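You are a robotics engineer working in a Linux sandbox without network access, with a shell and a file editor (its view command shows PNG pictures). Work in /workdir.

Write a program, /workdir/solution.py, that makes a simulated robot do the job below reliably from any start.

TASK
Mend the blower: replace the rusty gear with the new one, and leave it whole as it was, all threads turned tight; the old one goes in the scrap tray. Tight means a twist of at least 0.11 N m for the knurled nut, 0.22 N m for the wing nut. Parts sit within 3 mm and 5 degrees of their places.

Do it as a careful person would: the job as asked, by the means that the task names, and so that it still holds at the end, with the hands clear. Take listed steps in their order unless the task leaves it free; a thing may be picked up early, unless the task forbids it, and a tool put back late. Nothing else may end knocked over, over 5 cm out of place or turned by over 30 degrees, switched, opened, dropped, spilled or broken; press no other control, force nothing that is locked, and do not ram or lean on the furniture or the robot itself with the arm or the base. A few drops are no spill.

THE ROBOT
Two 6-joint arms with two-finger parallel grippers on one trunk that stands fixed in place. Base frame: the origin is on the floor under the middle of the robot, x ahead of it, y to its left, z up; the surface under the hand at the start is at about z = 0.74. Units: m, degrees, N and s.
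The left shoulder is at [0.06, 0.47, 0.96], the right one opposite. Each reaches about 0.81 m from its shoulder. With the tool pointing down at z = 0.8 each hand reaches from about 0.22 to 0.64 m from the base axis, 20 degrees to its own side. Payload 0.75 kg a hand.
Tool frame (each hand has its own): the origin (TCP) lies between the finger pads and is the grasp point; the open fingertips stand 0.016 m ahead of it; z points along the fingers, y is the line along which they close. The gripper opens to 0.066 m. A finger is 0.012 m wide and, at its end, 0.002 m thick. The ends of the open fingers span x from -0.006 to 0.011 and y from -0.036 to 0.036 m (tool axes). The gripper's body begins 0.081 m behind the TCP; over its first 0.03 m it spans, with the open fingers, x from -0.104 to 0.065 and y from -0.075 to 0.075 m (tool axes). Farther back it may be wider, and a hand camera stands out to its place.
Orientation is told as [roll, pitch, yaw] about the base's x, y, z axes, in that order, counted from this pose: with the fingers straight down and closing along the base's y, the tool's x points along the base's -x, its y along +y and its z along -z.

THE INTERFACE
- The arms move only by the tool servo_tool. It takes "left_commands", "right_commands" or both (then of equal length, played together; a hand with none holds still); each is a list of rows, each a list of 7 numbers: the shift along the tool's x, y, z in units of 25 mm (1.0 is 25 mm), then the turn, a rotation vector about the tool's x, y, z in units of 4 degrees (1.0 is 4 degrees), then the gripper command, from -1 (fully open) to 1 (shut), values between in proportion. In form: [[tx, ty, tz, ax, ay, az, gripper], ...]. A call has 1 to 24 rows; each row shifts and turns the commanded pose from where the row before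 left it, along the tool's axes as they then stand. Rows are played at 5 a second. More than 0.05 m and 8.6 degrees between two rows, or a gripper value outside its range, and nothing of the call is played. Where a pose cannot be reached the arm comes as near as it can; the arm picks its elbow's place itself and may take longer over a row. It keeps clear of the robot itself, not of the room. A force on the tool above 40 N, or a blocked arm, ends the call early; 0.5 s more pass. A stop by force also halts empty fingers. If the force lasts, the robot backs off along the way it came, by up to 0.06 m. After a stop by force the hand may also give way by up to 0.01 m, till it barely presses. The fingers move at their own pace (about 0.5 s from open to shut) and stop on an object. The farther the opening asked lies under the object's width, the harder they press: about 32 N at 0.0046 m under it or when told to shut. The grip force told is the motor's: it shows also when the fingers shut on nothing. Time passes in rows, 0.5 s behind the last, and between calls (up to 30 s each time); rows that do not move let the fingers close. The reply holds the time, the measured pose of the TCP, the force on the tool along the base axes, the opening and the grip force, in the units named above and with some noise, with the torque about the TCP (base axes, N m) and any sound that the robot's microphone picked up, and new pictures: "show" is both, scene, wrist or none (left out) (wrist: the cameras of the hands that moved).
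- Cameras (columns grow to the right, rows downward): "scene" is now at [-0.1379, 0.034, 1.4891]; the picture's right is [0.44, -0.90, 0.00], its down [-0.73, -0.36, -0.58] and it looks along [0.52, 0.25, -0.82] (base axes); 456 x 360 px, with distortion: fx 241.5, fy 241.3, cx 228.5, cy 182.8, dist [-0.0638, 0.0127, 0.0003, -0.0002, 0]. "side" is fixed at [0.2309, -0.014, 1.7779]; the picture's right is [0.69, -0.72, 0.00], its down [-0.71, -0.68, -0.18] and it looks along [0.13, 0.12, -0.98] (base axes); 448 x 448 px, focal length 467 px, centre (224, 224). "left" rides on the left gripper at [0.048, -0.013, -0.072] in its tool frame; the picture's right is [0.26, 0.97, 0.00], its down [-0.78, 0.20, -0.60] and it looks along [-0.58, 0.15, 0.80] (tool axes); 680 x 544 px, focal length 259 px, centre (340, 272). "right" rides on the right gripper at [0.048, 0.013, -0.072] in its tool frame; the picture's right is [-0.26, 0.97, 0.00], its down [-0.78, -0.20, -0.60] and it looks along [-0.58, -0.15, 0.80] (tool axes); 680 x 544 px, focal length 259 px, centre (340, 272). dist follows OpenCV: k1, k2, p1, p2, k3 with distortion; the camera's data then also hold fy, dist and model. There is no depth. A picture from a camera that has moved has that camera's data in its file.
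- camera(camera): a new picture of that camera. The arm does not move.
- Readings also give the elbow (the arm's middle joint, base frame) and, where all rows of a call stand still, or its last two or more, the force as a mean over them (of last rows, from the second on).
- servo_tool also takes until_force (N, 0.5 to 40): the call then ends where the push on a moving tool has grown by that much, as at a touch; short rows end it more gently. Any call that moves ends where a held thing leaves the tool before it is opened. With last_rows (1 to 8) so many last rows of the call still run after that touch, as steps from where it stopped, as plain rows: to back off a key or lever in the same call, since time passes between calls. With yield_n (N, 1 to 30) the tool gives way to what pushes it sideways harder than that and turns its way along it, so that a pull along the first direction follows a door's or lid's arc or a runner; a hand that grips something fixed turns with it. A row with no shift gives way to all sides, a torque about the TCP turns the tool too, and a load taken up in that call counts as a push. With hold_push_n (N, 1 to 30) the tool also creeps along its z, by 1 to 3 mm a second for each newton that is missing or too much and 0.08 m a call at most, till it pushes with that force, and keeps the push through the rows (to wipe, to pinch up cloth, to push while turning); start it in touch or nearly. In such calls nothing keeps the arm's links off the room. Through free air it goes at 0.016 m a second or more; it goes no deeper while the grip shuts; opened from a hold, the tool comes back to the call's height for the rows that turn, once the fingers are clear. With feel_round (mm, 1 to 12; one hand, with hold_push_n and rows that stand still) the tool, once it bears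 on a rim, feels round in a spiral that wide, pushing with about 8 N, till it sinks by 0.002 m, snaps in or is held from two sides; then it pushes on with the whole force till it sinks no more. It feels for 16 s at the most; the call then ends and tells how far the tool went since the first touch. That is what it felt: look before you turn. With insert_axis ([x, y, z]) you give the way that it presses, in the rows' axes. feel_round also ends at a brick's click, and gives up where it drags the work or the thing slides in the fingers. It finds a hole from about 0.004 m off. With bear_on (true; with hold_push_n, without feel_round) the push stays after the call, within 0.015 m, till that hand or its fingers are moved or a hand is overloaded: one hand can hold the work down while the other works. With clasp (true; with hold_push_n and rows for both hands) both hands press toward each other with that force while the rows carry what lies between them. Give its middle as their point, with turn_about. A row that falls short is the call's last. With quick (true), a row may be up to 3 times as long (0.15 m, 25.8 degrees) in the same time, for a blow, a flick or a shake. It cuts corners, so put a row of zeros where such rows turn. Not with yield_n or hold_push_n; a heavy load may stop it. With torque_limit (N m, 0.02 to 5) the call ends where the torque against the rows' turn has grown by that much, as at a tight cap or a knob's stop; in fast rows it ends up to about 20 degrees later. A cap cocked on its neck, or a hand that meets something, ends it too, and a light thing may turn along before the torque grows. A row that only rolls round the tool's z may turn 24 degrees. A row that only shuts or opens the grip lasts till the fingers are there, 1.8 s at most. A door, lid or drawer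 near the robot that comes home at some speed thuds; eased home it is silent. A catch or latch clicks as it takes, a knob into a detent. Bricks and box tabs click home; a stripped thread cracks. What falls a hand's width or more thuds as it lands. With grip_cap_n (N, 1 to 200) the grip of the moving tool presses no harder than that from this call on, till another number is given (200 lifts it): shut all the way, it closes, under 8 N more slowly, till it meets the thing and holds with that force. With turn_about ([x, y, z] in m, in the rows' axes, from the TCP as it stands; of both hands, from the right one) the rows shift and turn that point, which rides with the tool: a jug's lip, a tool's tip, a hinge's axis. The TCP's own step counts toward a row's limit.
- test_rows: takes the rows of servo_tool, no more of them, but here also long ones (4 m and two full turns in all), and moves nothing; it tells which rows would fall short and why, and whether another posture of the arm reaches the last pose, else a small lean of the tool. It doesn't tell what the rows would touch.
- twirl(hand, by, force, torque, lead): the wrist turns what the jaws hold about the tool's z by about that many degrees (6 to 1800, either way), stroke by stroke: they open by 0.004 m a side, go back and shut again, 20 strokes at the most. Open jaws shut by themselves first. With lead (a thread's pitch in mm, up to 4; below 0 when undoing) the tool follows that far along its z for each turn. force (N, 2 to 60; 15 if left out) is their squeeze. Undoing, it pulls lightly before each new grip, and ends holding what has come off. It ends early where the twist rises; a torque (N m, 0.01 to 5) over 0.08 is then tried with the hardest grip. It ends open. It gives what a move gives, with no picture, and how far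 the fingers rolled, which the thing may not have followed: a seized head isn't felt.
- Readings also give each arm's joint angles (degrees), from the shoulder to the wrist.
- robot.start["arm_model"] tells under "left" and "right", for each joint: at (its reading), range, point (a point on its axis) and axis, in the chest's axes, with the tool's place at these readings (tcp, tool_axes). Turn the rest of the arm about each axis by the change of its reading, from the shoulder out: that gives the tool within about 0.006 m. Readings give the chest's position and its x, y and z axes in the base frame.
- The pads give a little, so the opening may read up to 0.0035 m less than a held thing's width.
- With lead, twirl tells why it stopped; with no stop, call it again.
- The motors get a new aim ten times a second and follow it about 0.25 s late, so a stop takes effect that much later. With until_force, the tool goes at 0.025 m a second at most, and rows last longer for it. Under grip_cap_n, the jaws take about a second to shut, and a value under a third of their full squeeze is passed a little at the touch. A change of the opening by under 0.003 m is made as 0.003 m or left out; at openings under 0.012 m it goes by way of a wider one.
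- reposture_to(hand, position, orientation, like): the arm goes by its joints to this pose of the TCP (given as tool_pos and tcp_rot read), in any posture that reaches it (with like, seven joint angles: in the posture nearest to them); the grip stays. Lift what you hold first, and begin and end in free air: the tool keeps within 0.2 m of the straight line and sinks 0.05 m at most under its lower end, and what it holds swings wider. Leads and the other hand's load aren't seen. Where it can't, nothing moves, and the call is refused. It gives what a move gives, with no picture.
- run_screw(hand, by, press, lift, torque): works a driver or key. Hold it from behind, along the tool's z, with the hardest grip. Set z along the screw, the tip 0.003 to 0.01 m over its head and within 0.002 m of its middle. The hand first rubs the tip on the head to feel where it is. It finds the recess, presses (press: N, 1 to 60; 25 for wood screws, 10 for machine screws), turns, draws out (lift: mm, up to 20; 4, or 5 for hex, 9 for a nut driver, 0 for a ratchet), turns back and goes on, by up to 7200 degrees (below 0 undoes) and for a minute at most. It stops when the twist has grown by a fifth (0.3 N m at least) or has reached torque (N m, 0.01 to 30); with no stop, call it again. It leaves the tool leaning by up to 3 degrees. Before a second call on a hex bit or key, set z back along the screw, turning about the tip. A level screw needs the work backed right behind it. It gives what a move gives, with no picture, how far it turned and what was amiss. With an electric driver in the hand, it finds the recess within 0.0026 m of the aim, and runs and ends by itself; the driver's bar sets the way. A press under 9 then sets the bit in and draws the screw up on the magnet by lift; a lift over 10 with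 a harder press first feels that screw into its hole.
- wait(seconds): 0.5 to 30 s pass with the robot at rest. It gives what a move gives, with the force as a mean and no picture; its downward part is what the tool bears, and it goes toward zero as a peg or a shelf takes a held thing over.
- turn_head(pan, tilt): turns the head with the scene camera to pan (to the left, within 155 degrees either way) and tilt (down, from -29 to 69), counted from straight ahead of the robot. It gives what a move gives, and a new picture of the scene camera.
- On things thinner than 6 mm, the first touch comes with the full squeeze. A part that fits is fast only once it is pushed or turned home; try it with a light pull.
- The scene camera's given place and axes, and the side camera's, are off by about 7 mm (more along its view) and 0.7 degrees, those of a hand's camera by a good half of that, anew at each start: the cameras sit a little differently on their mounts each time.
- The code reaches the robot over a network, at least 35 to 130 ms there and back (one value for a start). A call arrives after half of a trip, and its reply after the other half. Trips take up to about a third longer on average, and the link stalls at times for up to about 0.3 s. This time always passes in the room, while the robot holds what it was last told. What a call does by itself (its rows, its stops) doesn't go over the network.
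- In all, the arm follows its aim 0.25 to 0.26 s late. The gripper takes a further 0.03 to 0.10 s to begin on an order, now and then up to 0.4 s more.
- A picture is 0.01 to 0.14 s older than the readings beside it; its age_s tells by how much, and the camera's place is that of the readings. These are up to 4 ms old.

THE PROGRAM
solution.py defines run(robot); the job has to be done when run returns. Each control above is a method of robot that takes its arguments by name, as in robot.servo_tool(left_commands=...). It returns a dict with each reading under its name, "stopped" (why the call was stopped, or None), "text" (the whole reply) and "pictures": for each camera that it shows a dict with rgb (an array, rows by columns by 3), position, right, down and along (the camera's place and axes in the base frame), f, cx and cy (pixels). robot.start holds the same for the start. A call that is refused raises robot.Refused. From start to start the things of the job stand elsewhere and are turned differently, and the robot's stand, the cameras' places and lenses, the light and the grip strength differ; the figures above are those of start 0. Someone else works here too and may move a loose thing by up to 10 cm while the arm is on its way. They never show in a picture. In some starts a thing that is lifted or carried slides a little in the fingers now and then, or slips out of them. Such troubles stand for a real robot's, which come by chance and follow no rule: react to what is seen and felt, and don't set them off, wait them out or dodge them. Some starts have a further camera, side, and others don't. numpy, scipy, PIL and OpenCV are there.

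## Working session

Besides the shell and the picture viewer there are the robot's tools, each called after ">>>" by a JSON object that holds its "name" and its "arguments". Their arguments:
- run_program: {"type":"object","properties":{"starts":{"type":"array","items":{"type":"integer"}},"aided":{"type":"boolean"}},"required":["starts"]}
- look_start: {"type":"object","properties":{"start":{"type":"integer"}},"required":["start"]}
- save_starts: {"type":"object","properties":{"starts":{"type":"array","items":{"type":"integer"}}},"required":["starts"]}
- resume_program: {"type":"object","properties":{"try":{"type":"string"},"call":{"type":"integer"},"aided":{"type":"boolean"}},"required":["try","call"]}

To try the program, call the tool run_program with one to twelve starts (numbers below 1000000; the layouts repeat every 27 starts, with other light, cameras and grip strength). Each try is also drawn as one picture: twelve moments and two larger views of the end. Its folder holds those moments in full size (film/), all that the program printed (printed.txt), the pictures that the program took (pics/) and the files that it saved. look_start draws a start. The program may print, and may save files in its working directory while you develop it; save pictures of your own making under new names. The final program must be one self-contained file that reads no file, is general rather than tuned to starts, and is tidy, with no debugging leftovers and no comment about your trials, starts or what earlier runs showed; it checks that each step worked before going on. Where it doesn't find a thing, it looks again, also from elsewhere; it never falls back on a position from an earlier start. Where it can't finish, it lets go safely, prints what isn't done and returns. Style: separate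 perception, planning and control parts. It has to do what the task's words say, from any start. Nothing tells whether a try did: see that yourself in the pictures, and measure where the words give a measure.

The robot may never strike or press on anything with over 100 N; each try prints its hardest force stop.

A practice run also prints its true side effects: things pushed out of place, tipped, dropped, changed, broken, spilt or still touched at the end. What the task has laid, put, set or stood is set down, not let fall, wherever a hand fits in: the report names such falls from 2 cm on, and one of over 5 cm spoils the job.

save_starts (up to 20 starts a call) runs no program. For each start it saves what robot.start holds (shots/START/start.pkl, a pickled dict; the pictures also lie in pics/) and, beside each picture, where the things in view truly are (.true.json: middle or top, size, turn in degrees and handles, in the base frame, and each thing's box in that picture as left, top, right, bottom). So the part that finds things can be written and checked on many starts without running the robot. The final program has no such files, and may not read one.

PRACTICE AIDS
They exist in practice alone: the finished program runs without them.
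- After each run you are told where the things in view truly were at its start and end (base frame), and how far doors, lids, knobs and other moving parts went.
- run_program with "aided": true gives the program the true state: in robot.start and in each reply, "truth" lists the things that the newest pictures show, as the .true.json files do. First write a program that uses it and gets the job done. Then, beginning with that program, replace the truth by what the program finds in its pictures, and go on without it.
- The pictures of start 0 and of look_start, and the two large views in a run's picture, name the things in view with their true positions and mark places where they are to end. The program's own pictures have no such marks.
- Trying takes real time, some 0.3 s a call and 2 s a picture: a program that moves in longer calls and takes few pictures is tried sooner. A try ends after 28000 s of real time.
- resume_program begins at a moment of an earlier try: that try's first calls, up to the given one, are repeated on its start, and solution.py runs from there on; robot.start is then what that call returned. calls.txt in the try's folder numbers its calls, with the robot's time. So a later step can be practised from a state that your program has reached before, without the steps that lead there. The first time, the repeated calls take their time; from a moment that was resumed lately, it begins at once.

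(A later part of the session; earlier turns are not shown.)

```bash
cd /workdir; ls runs | tail -5; ls runs/042_start4 | head -30; grep -v "housing doubt 0.1" runs/042_start4/printed.txt | cut -c1-220 | head -120
```

```text
038_start4
039_start4
040_start4
041_start4
042_start4
calls.txt
film
film.png
log.pkl
pics
printed.txt
s11.state
s12.state
solution.py
t01.state
t02.state
t03.state
t04.state
t05.state
SAVED s11 call 1011 t 1142.4
 screw_down inner wing nut [call 1011 t 1142]
   #0 inner wing nut sup 0.83 len 391 col 0.79 d [0.1 0.  0.1] [-0.   0.   9.3] at [-86.1   0.1  95.3] yaw 105.2 tilt 0.0
    settle True n=1 miss [ 0.2 -1.1  0.9 -0. ] tool [-87.1  -0.1 120.4] sw 52 lean 0.3 op 25.5 push 1.0 Tz 0.03
  unwound -171 tool [-88.2  -1.  119.4] sw -169 lean 0.2 op 25.5 push -5.8 Tz 0.04 z 94.6
   #1 inner wing nut sup 0.80 len 343 col 0.79 d [ 0.  -0.1  0. ] [ 0.  -0.  -0.3] at [-86.1  -0.   94.6] yaw -75.9 tilt 0.0
    settle True n=2 miss [ 0.1 -0.9  1.9 -0.2] tool [-86.9  -0.  118.7] sw 60 lean 0.5 op 25.5 push 0.7 Tz 0.01
  unwound -352 tool [-88.4  -0.8 117.5] sw -169 lean 0.3 op 25.5 push -5.7 Tz -0.02 z 94.0
   #2 inner wing nut sup 0.80 len 350 col 0.79 d [ 0.1  0.  -0.1] [-0.   0.  -1.3] at [-86.1   0.   93.9] yaw 103.1 tilt 0.0
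    settle True n=4 miss [-0.6  0.2  0.1  0. ] tool [-85.7   0.6 119.8] sw 60 lean 1.0 op 25.5 push -8.1 Tz 0.02
  unwound -531 tool [-87.8  -1.  118.7] sw -169 lean 0.7 op 25.5 push -5.5 Tz 0.03 z 93.4
   #3 inner wing nut sup 0.87 len 327 col 0.78 d [-0.2 -0.   0.1] [ 0.  -0.1 -0. ] at [-86.1   0.1  93.5] yaw -75.5 tilt 0.1
    settle True n=3 miss [-0.1 -0.7 -1.7 -0. ] tool [-86.7   0.1 121.2] sw 60 lean 0.8 op 25.5 push -8.5 Tz 0.03
   [1056] stopped in row 20 (left hand): the torque grew by the amount asked; the commanded pose is now the measured one []
  unwound -631 tool [-89.   -2.3 119.6] sw -89 lean 0.2 op 25.5 push -2.8 Tz 0.00 z 93.1
 tighten inner wing nut [call 1056 t 1209]
  unwound -632 tool [-89.   -2.4 119.6] sw -90 lean 0.2 op 25.9 push -2.1 Tz 0.13 z 93.1
  unwound -633 tool [-89.   -2.4 119.6] sw -91 lean 0.2 op 26.2 push -1.8 Tz 0.28 z 93.1
  unwound -635 tool [-89.1  -2.4 119.6] sw -92 lean 0.3 op 26.2 push -2.3 Tz 0.47 z 93.1
  unwound -637 tool [-89.2  -2.3 119.6] sw -95 lean 0.3 op 26.2 push -1.9 Tz 0.54 z 93.0
   #4 inner wing nut sup 0.88 len 308 col 0.79 d [-0.1 -0.   0. ] [ 0.  -0.   3.8] at [-85.9   0.   93.1] yaw -177.1 tilt 0.1
Done: put on the inner wing nut.
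SAVED s12 call 1064 t 1215.7
 find outer wing nut [call 1064 t 1216]
   #5 outer wing nut sup 0.95 len 261 col 0.74 d [ 1.  -0.1 -2.9] [ 0.  -0.   0.8] at [-276.3  123.1   -2.2] yaw 6.2 tilt 0.0
 grasp outer wing nut [call 1070 t 1223]
   #6 outer wing nut sup 0.82 len 348 col 0.79 d [-2.3 -0.8  2. ] [ 0.1 -0.1 -1.3] at [-278.5  122.2   -0.2] yaw 4.9 tilt 0.1
    lower True n=4 miss [ 2.3 -0.4  0.5  0.3] tool [-279.1  119.9   22.9] sw 112 lean 0.7 op 29.7 push 1.2 Tz 0.07
   #7 outer wing nut sup 0.71 len 367 col 0.76 d [-0.5  0.4  0.5] [-0.1 -0.1  0.4] at [-279.   122.5    0.3] yaw 5.4 tilt 0.1
    lower True n=2 miss [-0.8 -0.2 -0.6 -0.2] tool [-279.2  123.3   20.4] sw 113 lean 0.2 op 29.7 push 1.3 Tz 0.07
    settle True n=0 miss [-0.8 -0.2 -0.6 -0.2] tool [-279.2  123.3   20.4] sw 113 lean 0.2 op 29.7 push 1.3 Tz 0.07
    grip 17.1 sq 33.1
   #8 outer wing nut (held) sup 0.79 len 377 col 0.70 d [-0.  -0.1  0.2] [2.2 0.2 0.5] at [-279.2  122.8   13.1] yaw 5.7 tilt 2.1
 start_nut outer wing nut [call 1086 t 1243]
   [1088] stopped in row 4 (left hand): the held thing left the tool; the commanded pose is now the measured one ['heard: thud']
Trouble: the left arm was stopped on its way.
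SAVED t01 call 1088 t 1247.3
 recover [call 1088 t 1247]
Trouble: the outer wing nut slipped out of the fingers.
 find_fallen outer wing nut [call 1090 t 1249]
 find outer wing nut [call 1090 t 1249]
   #9 outer wing nut REJECTED sup 0.01 len 3 col 0.01 d [-21.1 -20.    1.5] [ 0.  0. 12.] at [-237.6   76.2    0.9] yaw 20.3 tilt 0.0
   #10 search outer wing nut True 0.52 [606.93 221.29] cpu 1.5
   #11 outer wing nut REJECTED sup 0.12 len 50 col 0.30 d [-12.   26.3  -3.8] [-0.   0.   6.2] at [-170.8  204.6   -4.4] yaw 92.2 tilt 0.0
   #12 search outer wing nut True 0.53 [598.76 272.36] cpu 1.5
   #13 outer wing nut REJECTED sup 0.15 len 73 col 0.29 d [-31.2  -7.    3.8] [ 0.  -0.   5.7] at [-191.   244.5    3.2] yaw -112.4 tilt 0.0
   #14 search outer wing nut True 0.54 [595.37 311.72] cpu 5.2
   #15 outer wing nut REJECTED sup 0.15 len 42 col 0.19 d [-0.5  0.  -0.3] [ 0.  -0.   0.4] at [-235.7  211.9   -0.8] yaw 122.4 tilt 0.0
   #16 search outer wing nut True 0.53 [218.86 -86.83] cpu 5.5
   #17 outer wing nut REJECTED sup 0.24 len 50 col 0.51 d [-17.6   7.8  -1.9] [ 0.  -0.  11.9] at [ 151.2 -201.9   -2.5] yaw 169.9 tilt 0.0
   #18 search outer wing nut True 0.59 [686.83 329.96] cpu 5.4
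   #19 outer wing nut REJECTED sup 0.12 len 19 col 0.02 d [ 1.  -0.3  0.7] [0.  0.  0.2] at [-247.4  305.8    0.2] yaw 86.2 tilt 0.0
   #20 search outer wing nut True 0.61 [212.87 441.54] cpu 5.5
   #21 outer wing nut REJECTED sup 0.17 len 57 col 0.19 d [-0.3 -0.1 -0.1] [ 0.  -0.   0.1] at [-392.2 -159.9   -0.7] yaw -117.9 tilt 0.0
   #22 search outer wing nut True 0.51 [230.98 361.92] cpu 5.4
   #23 outer wing nut REJECTED sup 0.20 len 63 col 0.32 d [-12.   -4.2  -4. ] [ 0.   0.  -5.9] at [-300.8 -154.5   -4.5] yaw 128.0 tilt 0.0
 calibrate [call 1143 t 1376]
 find outer wing nut [call 1153 t 1394]
   #29 outer wing nut REJECTED sup 0.00 len 0 col -1.00 d [0. 0. 0.] [0. 0. 0.] at [-214.3   88.9   -0.6] yaw 8.6 tilt 0.0
   #30 search outer wing nut False 0.08  cpu 1.1
   #31 search outer wing nut True 0.54 [615.1  405.15] cpu 0.8
   #32 outer wing nut REJECTED sup 0.00 len 0 col -1.00 d [0. 0. 0.] [0. 0. 0.] at [-318.   224.6   -0.6] yaw 134.3 tilt 0.0
   #33 search outer wing nut True 0.59 [ 407.42 -609.99] cpu 5.6
   #34 outer wing nut REJECTED sup 0.16 len 42 col 0.33 d [-4.9 11.7  0.3] [ 0.  -0.   5.8] at [690.1 -58.   -0.3] yaw -159.9 tilt 0.0
   #35 search outer wing nut True 0.55 [ 229.07 -305.42] cpu 5.3
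   #36 outer wing nut REJECTED sup 0.13 len 42 col 0.30 d [-0.5  1.2 -0.4] [-0.  -0.  -0.5] at [ 366.  -208.2   -1. ] yaw 157.7 tilt 0.0
   #37 search outer wing nut True 0.50 [ 613.28 -607.8 ] cpu 5.3
   #38 outer wing nut REJECTED sup 0.18 len 50 col 0.11 d [-0.2 -1.3  0.7] [0.  0.  0.1] at [693.7 157.6   0.1] yaw 134.4 tilt 0.0
   #39 search outer wing nut True 0.61 [ 223.08 -443.58] cpu 5.7
   #40 outer wing nut REJECTED sup 0.11 len 36 col 0.28 d [-0.1  0.2 -0. ] [-0. -0.  0.] at [ 503.2 -222.    -0.6] yaw 110.3 tilt 0.0
   #41 search outer wing nut True 0.58 [ 357.64 -607.08] cpu 5.5
   #42 outer wing nut REJECTED sup 0.10 len 24 col 0.27 d [ 27.3 -18.9  -0.1] [-0. -0. -3.] at [685.2 -66.6  -0.6] yaw 107.3 tilt 0.0
Trouble: the outer wing nut was not found.
SAVED t02 call 1195 t 1489.2
 recover [call 1195 t 1489]
 find_fallen outer wing nut [call 1197 t 1492]
 find outer wing nut [call 1199 t 1496]
   #43 outer wing nut REJECTED sup 0.03 len 9 col 0.00 d [ 0. -0. -0.] [ 0.   0.  -0.1] at [-224.7  102.3   -0.6] yaw 8.2 tilt 0.0
   #44 search outer wing nut True 0.52 [611.02 221.29] cpu 1.5
   #45 outer wing nut REJECTED sup 0.09 len 35 col 0.33 d [-15.3  30.2  -3.8] [-0.  0.  6.] at [-174.3  205.2   -4.3] yaw 92.0 tilt 0.0
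   #46 search outer wing nut True 0.51 [602.84 276.44] cpu 1.5
   #47 outer wing nut REJECTED sup 0.13 len 34 col 0.39 d [ 0.4  0.2 -0.3] [-0.  0. -0.] at [-200.5  216.9   -0.9] yaw -142.0 tilt 0.0
   #48 search outer wing nut True 0.51 [225.6 348.5] cpu 5.3
   #49 outer wing nut REJECTED sup 0.25 len 83 col 0.41 d [-25.9  -5.1   1.8] [0.  0.  9.3] at [-272.9 -160.1    1.2] yaw 155.3 tilt 0.0
   #50 search outer wing nut True 0.54 [229.07 448.42] cpu 5.6
   #51 outer wing nut REJECTED sup 0.17 len 57 col 0.19 d [-0.2  0.6  0. ] [-0.  -0.   0.3] at [-397.6 -144.    -0.6] yaw -165.7 tilt 0.0
   #52 search outer wing nut True 0.58 [666.4  332.01] cpu 5.4
   #53 outer wing nut REJECTED sup 0.03 len 13 col 0.34 d [-15.1  -2.1   3.8] [-0.   0.   5.9] at [-248.6  269.6    3.2] yaw 91.9 tilt 0.0
   #54 search outer wing nut True 0.57 [611.24 394.55] cpu 5.5
   #55 outer wing nut REJECTED sup 0.17 len 56 col 0.59 d [11.8  3.7 -3.9] [ 0.  -0.   8.1] at [-324.3  244.3   -4.5] yaw 106.1 tilt 0.0
   #56 search outer wing nut True 0.49 [631.39 786.85] cpu 5.5
   #57 outer wing nut REJECTED sup 0.00 len 0 col -1.00 d [0. 0. 0.] [0. 0. 0.] at [-707.4  281.5   -0.6] yaw 122.0 tilt 0.0
 find outer wing nut [call 1251 t 1613]
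   #58 outer wing nut REJECTED sup 0.00 len 0 col -1.00 d [0. 0. 0.] [0. 0. 0.] at [-214.3   88.9   -0.6] yaw 8.6 tilt 0.0
   #59 search outer wing nut False 0.09  cpu 1.0
   #60 search outer wing nut True 0.55 [615.1  405.15] cpu 0.8
   #61 outer wing nut REJECTED sup 0.00 len 0 col -1.00 d [0. 0. 0.] [0. 0. 0.] at [-318.   224.6   -0.6] yaw 134.3 tilt 0.0
   #62 search outer wing nut True 0.63 [ 405.37 -614.08] cpu 5.5
   #63 outer wing nut REJECTED sup 0.18 len 49 col 0.35 d [-16.5 -30.    3.5] [-0.  0.  0.] at [694.  -17.9   3. ] yaw -165.7 tilt 0.0
   #64 search outer wing nut True 0.53 [ 229.07 -319.72] cpu 5.3
   #65 outer wing nut REJECTED sup 0.13 len 45 col 0.35 d [-0.2  0.2 -0.1] [-0.  -0.  -0.7] at [ 380.3 -208.1   -0.6] yaw 157.6 tilt 0.0
   #66 search outer wing nut True 0.50 [ 611.24 -607.8 ] cpu 5.3
   #67 outer wing nut REJECTED sup 0.13 len 42 col 0.30 d [-29.8  -0.1   4. ] [0.  0.  0.4] at [713.6 133.7   3.5] yaw 134.7 tilt 0.0
   #68 search outer wing nut True 0.62 [ 221.04 -445.62] cpu 5.8
   #69 outer wing nut REJECTED sup 0.13 len 42 col 0.29 d [-0.5 -0.   0.2] [ 0.  -0.  -0.3] at [ 505.5 -224.5   -0.3] yaw 110.0 tilt 0.0
   #70 search outer wing nut True 0.58 [ 363.77 -607.08] cpu 5.4
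   #71 outer wing nut REJECTED sup 0.11 len 38 col 0.29 d [-26.5  -0.4   0. ] [ 0.  0. -9.] at [ 681.3 -118.    -0.5] yaw 101.3 tilt 0.0
Trouble: the outer wing nut was not found.
SAVED t03 call 1293 t 1710.9
 recover [call 1293 t 1711]
 find_fallen outer wing nut [call 1295 t 1714]
 find outer wing nut [call 1297 t 1717]
   #72 outer wing nut REJECTED sup 0.03 len 10 col 0.00 d [ 0.  -0.4 -0.2] [ 0. -0. -0.] at [-224.6  101.9   -0.8] yaw 8.3 tilt 0.0
   #73 search outer wing nut True 0.52 [608.97 221.29] cpu 1.4
   #74 outer wing nut REJECTED sup 0.06 len 23 col 0.33 d [-21.2  26.2  -0.1] [  0.   -0.  -12.1] at [-175.8  206.5   -0.6] yaw 73.8 tilt 0.0
   #75 search outer wing nut True 0.53 [602.84 276.44] cpu 1.5
   #76 outer wing nut REJECTED sup 0.05 len 22 col 0.31 d [ 0.1 -0.2  0. ] [0.  0.  0.3] at [-200.5  217.4   -0.5] yaw -141.7 tilt 0.0
   #77 search outer wing nut True 0.54 [231.72 589.56] cpu 5.4
   #78 outer wing nut REJECTED sup 0.30 len 86 col 0.42 d [ 5.8 -2.  -1.8] [-0.   0.   2.8] at [-544.7 -130.7   -2.4] yaw -163.2 tilt 0.0
   #79 search outer wing nut True 0.55 [229.07 450.46] cpu 5.6
```

```bash
cd /workdir; wc -l src/*; cat src/00_head.py src/10_shape.py src/15_parts.py
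```

```text
  107 src/00_head.py
  128 src/10_shape.py
  128 src/15_parts.py
  229 src/20_percept.py
  141 src/30_kin.py
  209 src/35_world.py
  135 src/40_plan.py
  205 src/50_control.py
  363 src/55_skills.py
  140 src/57_nuts.py
   96 src/60_job.py
 1881 total
"""Mend the forge blower: strip it down, swap the rusty gear for the new one and build it up again.

Lengths are in millimetres and angles in degrees; a pose is a 4 x 4 matrix.
The parts of this file: geometry, shapes, perception, planning, control, and the job itself.
"""
import math
from collections import namedtuple
from functools import partial

import cv2
import numpy as np
from scipy.ndimage import distance_transform_edt
from scipy.spatial import ConvexHull
from scipy.spatial.transform import Rotation


# ======================================================================================
# Geometry
# ======================================================================================

UP = np.array([0.0, 0.0, 1.0])
TOOL_DOWN = np.diag([-1.0, 1.0, -1.0])


def pose(position=(0, 0, 0), rotation=None):
    out = np.eye(4)
    out[:3, 3] = position
    if rotation is not None:
        out[:3, :3] = rotation
    return out


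def turn(vector):
    return Rotation.from_rotvec(np.asarray(vector, float), degrees=True).as_matrix()


def turn_vector(rotation):
    return Rotation.from_matrix(rotation[:3, :3]).as_rotvec(degrees=True)


def upright(x, y, z, yaw=0.0):
    return pose((x, y, z), turn((0, 0, yaw)))


def inverse(frame):
    return pose(-frame[:3, :3].T @ frame[:3, 3], frame[:3, :3].T)


def apply(frame, points):
    return np.asarray(points, float) @ frame[:3, :3].T + frame[:3, 3]


def nudged(frame, step):
    """The frame shifted by step[:3] and turned about its own origin by step[3:], in its parent's axes."""
    return pose(frame[:3, 3] + step[:3], turn(step[3:]) @ frame[:3, :3])


def difference(frame, reference):
    """The step that nudges the reference into the frame."""
    return np.r_[frame[:3, 3] - reference[:3, 3], turn_vector(frame[:3, :3] @ reference[:3, :3].T)]


def yaw_of(frame):
    return math.degrees(math.atan2(frame[1, 0] - frame[0, 1], frame[0, 0] + frame[1, 1]))


def tool_at(position, heading):
    """The pose of a tool that points straight down."""
    return pose(position, turn((0, 0, heading)) @ TOOL_DOWN)


def heading_of(tool):
    return yaw_of(tool[:3, :3] @ TOOL_DOWN)


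def raised(frame, height):
    return pose(frame[:3, 3] + UP * height, frame[:3, :3])


def tilt_of(frame):
    return math.degrees(math.acos(np.clip(frame[2, 2], -1, 1)))


def wrap(angle, period=360.0):
    return (angle + period / 2) % period - period / 2


def unit(vectors):
    vectors = np.asarray(vectors, float)
    return vectors / np.maximum(np.linalg.norm(vectors, axis=-1, keepdims=True), 1e-12)


def norm(vector):
    return float(np.linalg.norm(vector))


def ring(radius, count, centre=(0, 0), start=0.0):
    angles = np.radians(start + np.arange(count) * 360.0 / count)
    return np.c_[np.cos(angles), np.sin(angles)] * radius + centre


def rectangle(x0, x1, y0, y1):
    return np.array([[x0, y0], [x1, y0], [x1, y1], [x0, y1]], float)


def at_height(outline, z):
    return np.c_[outline, np.full(len(outline), float(z))]


# ======================================================================================
# Shapes
# ======================================================================================

# How each material looks beside the wooden table top: the shift of its hue, as log(red / green) and
# log(blue / green), how far that may stray, and its least and greatest relative brightness.
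TABLE_HUE = (0.15, -0.29)
MATERIALS = {
    'table': (0.0, 0.0, 0.08, 0.3, 1.6), 'green': (-0.39, 0.13, 0.12, 0.15, 1.4),
    'label': (0.03, -0.34, 0.13, 0.4, 1.8), 'bolt': (-0.10, 0.21, 0.13, 0.15, 2.0),
    'steel': (-0.14, 0.26, 0.10, 0.15, 2.5), 'iron': (-0.15, 0.29, 0.10, 0.05, 1.0),
    'brass': (0.05, -0.46, 0.17, 0.15, 2.8), 'rust': (0.13, 0.08, 0.12, 0.15, 1.2),
    'handle': (0.27, -0.2, 0.15, 0.2, 1.8), 'red': (0.75, 0.3, 0.25, 0.2, 1.6),
    'paper': (-0.11, 0.18, 0.07, 1.3, 4.0), 'finger': (-0.15, 0.26, 0.12, 0.01, 0.45),
    'mirror': (-0.08, 0.06, 1.0, 0.15, 1.3), 'hole': (0.0, 0.0, 9.0, 0.01, 9.0), 'unknown': (0.0, 0.0, 9.0, 0.01, 9.0),
}
MATERIAL = {name: index for index, name in enumerate(MATERIALS)}
LOOKS = np.array(list(MATERIALS.values()))


class Shape:
    """A rigid body: convex solids, which hide things, and the edges that show in a picture."""

    def __init__(self):
        self.solids, self.cones = [], []
        self.corners, self.points, self.steps = np.zeros((3, 0, 3))

    def solid(self, corners, material):
        corners = np.asarray(corners, float)
        planes = np.unique(ConvexHull(corners).equations.round(6), axis=0)
        centre = corners.mean(axis=0)
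        radius = np.linalg.norm(corners - centre, axis=1).max()
        self.solids.append((planes, MATERIAL[material], centre, radius))
        if material != 'unknown':
            self.corners = np.vstack([self.corners, corners])

    def line(self, start, end, spacing=1.2):
        start, end = np.asarray(start, float), np.asarray(end, float)
        count = max(1, int(norm(end - start) / spacing + 0.37))
        step = (end - start) / count
        self.points = np.vstack([self.points, start + np.outer(np.arange(count) + 0.5, step)])
        self.steps = np.vstack([self.steps, np.tile(step, (count, 1))])

    def loop(self, corners, spacing=1.2):
        for start, end in zip(corners, np.roll(corners, -1, axis=0)):
            self.line(start, end, spacing)

    def circle(self, radius, z, centre=(0, 0)):
        count = 180 if radius > 40 else 72 if radius > 7 else 24
        self.points = np.vstack([self.points, at_height(ring(radius, count, centre), z)])
        self.steps = np.vstack([self.steps, at_height(ring(radius * 2 * math.pi / count, count, start=90), 0)])

    def prism(self, outline, z0, z1, material, edges=True, spacing=1.2):
        low, high = at_height(outline, z0), at_height(outline, z1)
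        self.solid(np.vstack([low, high]), material)
        if edges:
            self.loop(high, spacing)
        if edges and z1 - z0 > 1:
            self.loop(low, spacing)
            for start, end in zip(low, high):
                self.line(start, end, spacing)

    def lathe(self, profile, material, centre=(0, 0), edges=True):
        """A body of revolution about a vertical axis; the profile lists (radius, z) from the bottom up."""
        for (r0, z0), (r1, z1) in zip(profile, profile[1:]):
            if z1 > z0:
                sides = 48 if r0 > 40 else 24 if r0 > 7 else 12
                self.solid(np.vstack([at_height(ring(r0, sides, centre), z0),
                                      at_height(ring(r1, sides, centre), z1)]), material)
                if edges:
                    self.cones.append((*centre, r0, z0, r1, z1))
        for radius, z in profile if edges else ():
            self.circle(radius, z, centre)

    def hole(self, radius, z, centre=(0, 0), material='hole'):
        """A round patch on a level face: the mouth of a hole, or a face that looks unlike the body's sides."""
        lift = 0.05 if material == 'hole' else 0.02
        self.prism(ring(radius, 24, centre), z - 0.1, z + lift, material, edges=False)
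        self.circle(radius, z, centre)

    def cog(self, teeth, z0, z1, material, module=1.5):
        root, tip = module * (teeth / 2 - 1.25), module * (teeth / 2 + 1)
        tooth = np.array([[root - 0.1, -0.97 * module], [tip, -0.36 * module], [tip, 0.36 * module], [root - 0.1, 0.97 * module]])
        self.lathe([(root, z0), (root, z1)], material, edges=False)
        outline = []
        for angle in np.arange(teeth) * 360 / teeth:
            outline.extend(turned := tooth @ turn((0, 0, angle))[:2, :2].T)
            self.prism(turned, z0, z1, material, edges=False)
        self.loop(at_height(outline, z1), 1.5)

    def edges(self, eye):
        """Points on the edges and the steps along them, with the outlines of the cones as seen from the eye."""
        points, steps = [self.points], [self.steps]
        for x, y, r0, z0, r1, z1 in self.cones:
            radius = r0 + (r1 - r0) * (eye[2] - z0) / (z1 - z0)
            spread = math.acos(np.clip(radius / max(math.hypot(eye[0] - x, eye[1] - y), 1e-6), -1, 1))
            count = max(1, int((z1 - z0) / 1.2 + 0.37))
            for side in (-spread, spread):
                angle = math.atan2(eye[1] - y, eye[0] - x) + side
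                out = np.array([math.cos(angle), math.sin(angle)])
                step = np.r_[out * (r1 - r0), z1 - z0] / count
                points.append(np.r_[out * r0 + (x, y), z0] + np.outer(np.arange(count) + 0.5, step))
                steps.append(np.tile(step * (0.05 < spread < math.pi - 0.05), (count, 1)))
        return np.vstack(points), np.vstack(steps)


def cast(bodies, eye, directions):
    """Follows rays into (shape, pose) bodies; gives the distance, material and normal of each first hit."""
    distance = np.full(len(directions), np.inf)
    material = np.full(len(directions), MATERIAL['table'])
    normal = np.tile(UP, (len(directions), 1))
    for shape, frame in bodies:
        origin, rays = apply(inverse(frame), eye), directions @ frame[:3, :3]
        for planes, kind, centre, radius in shape.solids:
            offset = centre - origin
            near = np.flatnonzero(offset @ offset - (rays @ offset) ** 2 < radius ** 2)
            if not len(near):
                continue
            slope = rays[near] @ planes[:, :3].T
            crossing = -(planes[:, :3] @ origin + planes[:, 3]) / np.where(np.abs(slope) < 1e-9, 1e-9, slope)
            entries = np.where(slope <= -1e-9, crossing, -np.inf)
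            enter, leave = entries.max(axis=1), np.where(slope > -1e-9, crossing, np.inf).min(axis=1)
            hit = (enter < leave) & (enter > 0) & (enter < distance[near])
            distance[near[hit]], material[near[hit]] = enter[hit], kind
            normal[near[hit]] = planes[entries[hit].argmax(axis=1), :3] @ frame[:3, :3].T
    return distance, material, normal


TABLE_TOP = 740.0
POST_X, GEAR_X, FAN_X, STUD_XS, BRIDGE_X = -40.0, 0.5, 39.5, (-86.0, 70.0), -8.0
HANDLE_TOP, POST_TOP, SQUARE_TOP, HUB_TOP, STUD_TOP, PIN_TOP = 178.0, 140.2, 129.6, 118.0, 104.0, 93.0
THREAD_PITCH = 1.25


def finger_outline(opening, length=1.0):
    """The tapering ends of both fingers in the tool's frame; length is the share of the taper to model."""
    shape = Shape()
    for side in (-1, 1):
        mirror, apart = np.array([1, side, 1]), np.array([0, opening / 2, 0])
        tip = (at_height(rectangle(-2.0, 7.9, 0.0, 1.9), FINGERTIP) + apart) * mirror
        root = (np.array([[-19.7, 4.8, -35], [18.4, 5.9, -35], [18.4, 23.4, -35], [-19.7, 23.4, -35]]) + apart) * mirror
        root = tip + (root - tip) * length
        rest = [(x, y, z) for x, z in ((24, -38), (24, -64), (-30, -64), (-21, -38)) for y in (5, 28)]
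        shape.solid(np.vstack([tip, root]), 'finger')
        shape.solid(np.vstack([root, (rest + apart) * mirror]), 'unknown')
        shape.loop(tip, 1.0)
        for start, end in zip(tip[::2], root[::2]):
            shape.line(start, start + 0.8 * (end - start), 1.0)
    return shape


def finger_screen(side):
    """What one finger hides, with a small margin, from its inner face outward."""
    shape, mirror = Shape(), np.array([1, side, 1])
    waist = [(-21, 4.3, -35), (19, 5.2, -35), (19.5, 24.5, -35), (-21, 24.5, -35)]
    root = [(x, y, z) for x, z in ((24, -45), (24, -56), (19.5, -62), (19.5, -80), (-30, -60), (-30, -80))
            for y in (5.5, 27)]
    shape.solid(np.vstack([at_height(rectangle(-2.4, 8.3, -0.2, 2.2), FINGERTIP + 0.3), waist]) * mirror, 'unknown')
    shape.solid(np.vstack([waist, root]) * mirror, 'unknown')
    return shape


def housing_shape():
    shape = Shape()
    shape.lathe([(97, 0), (101, 4), (101, 22), (106, 22), (106, 28), (101, 28), (101, 46), (97, 50)], 'green')
    for centre in ring(88, 8, start=22):
        shape.prism(ring(4.6, 6, centre, 30), 50, 53, 'bolt')
    shape.prism(rectangle(-35, 35, -72, -48), 50, 50.3, 'label')
    shape.solid([(x, 60 + y, 26 + z) for x in (40, 146) for y, z in ring(25, 12)], 'green')
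    for x in STUD_XS:
        shape.lathe([(8, 50), (8, 86)], 'iron', (x, 0))
    for x, top in [(POST_X, POST_TOP), (GEAR_X, PIN_TOP), (FAN_X, PIN_TOP)] + [(x, STUD_TOP) for x in STUD_XS]:
        shape.lathe([(4, 50), (4, top - 1), (3, top)], 'mirror', (x, 0), False)
        shape.hole(3, top, (x, 0), 'steel')
    shape.lathe([(8.5, 50), (8.5, 62)], 'unknown', (POST_X, 0), False)
    shape.lathe([(14, 52), (14, 60)], 'unknown', (FAN_X, 0), False)
    return shape


def gear_shape(material):
    shape = Shape()
    shape.cog(36, 0, 8, material)
    shape.lathe([(12, 8), (12, 18)], 'unknown', edges=False)
    shape.lathe([(7.8, 18), (7.8, 33)], material)
    shape.hole(4.3, 33)
    return shape


def wheel_shape():
    shape = Shape()
    shape.cog(40, 0, 8, 'iron')
    shape.lathe([(12, 8), (12, 56)], 'iron')
    shape.prism(rectangle(-7.85, 7.85, -7.85, 7.85), 56, 67.6, 'steel')
    shape.hole(4.7, 67.6)
    return shape


def bridge_shape():
    shape = Shape()
    shape.prism(rectangle(-92, 92, -19, 19), 0, 8, 'green')
    for x in (POST_X, GEAR_X, FAN_X, *STUD_XS):
        shape.hole(12.55 if x == POST_X else 4.55, 8, (x - BRIDGE_X, 0))
    return shape


def wing_nut_shape():
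    shape = Shape()
    shape.lathe([(9.4, 0), (7.85, 11.7)], 'mirror')
    shape.hole(7.85, 11.7, material='steel')
    shape.hole(4.35, 11.7)
    ear = np.array([(7.5, 11.2), (13, 22.6), (17.7, 24.2), (21.8, 21.5), (22.4, 16.4), (17.8, 8), (8, 2)])
    for side in (-1, 1):
        faces = np.array([[(side * x, y, z) for x, z in ear] for y in (-1.8, 1.8)])
        shape.solid(faces.reshape(-1, 3), 'mirror')
        shape.solid(faces[:, :5].reshape(-1, 3) * (1, 0.97, 1) + (0, 0, 0.1), 'steel')
        for face in faces:
            for start, end in zip(face, face[1:]):
                shape.line(start, end)
    return shape


def crank_shape():
    shape = Shape()
    shape.prism(rectangle(-15.9, 15.9, -15.9, 15.9), 0, 12, 'iron')
    shape.prism(rectangle(-9.15, 9.15, -9.15, 9.15), 11.9, 12.05, 'hole')
    shape.prism(rectangle(15.9, 88, -7.85, 7.85), 0, 8, 'iron')
    shape.lathe([(7.8, 8), (11.5, 38), (10.5, 54), (6, 58)], 'handle', (78.5, 0))
    return shape


def knurled_nut_shape():
    shape = Shape()
    shape.lathe([(13.6, 0), (15, 3.4), (15, 13), (13.3, 17)], 'brass')
    return shape


def tray_shape():
    shape = Shape()
    shape.prism(rectangle(-70, 70, -50, 50), 0, TRAY_FLOOR, 'red')
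    for wall in ((-70, -67, -50, 50), (67, 70, -50, 50), (-70, 70, -50, -47), (-70, 70, 47, 50)):
        shape.prism(rectangle(*wall), TRAY_FLOOR, 28, 'red', edges=False)
    shape.loop(at_height(rectangle(-70, 70, -50, 50), 28), 2.5)
    return shape


def backdrop_shape():
    shape = Shape()
    shape.prism(rectangle(-600, 600, -600, 600), 200, 210, 'hole', edges=False)
    return shape


FINGERTIP, FULL_OPENING, TRAY_FLOOR = 16.0, 66.0, 4.0
FINGER_SCREENS = {side: finger_screen(side) for side in (-1, 1)}
HOUSING, BACKDROP = housing_shape(), backdrop_shape()
```

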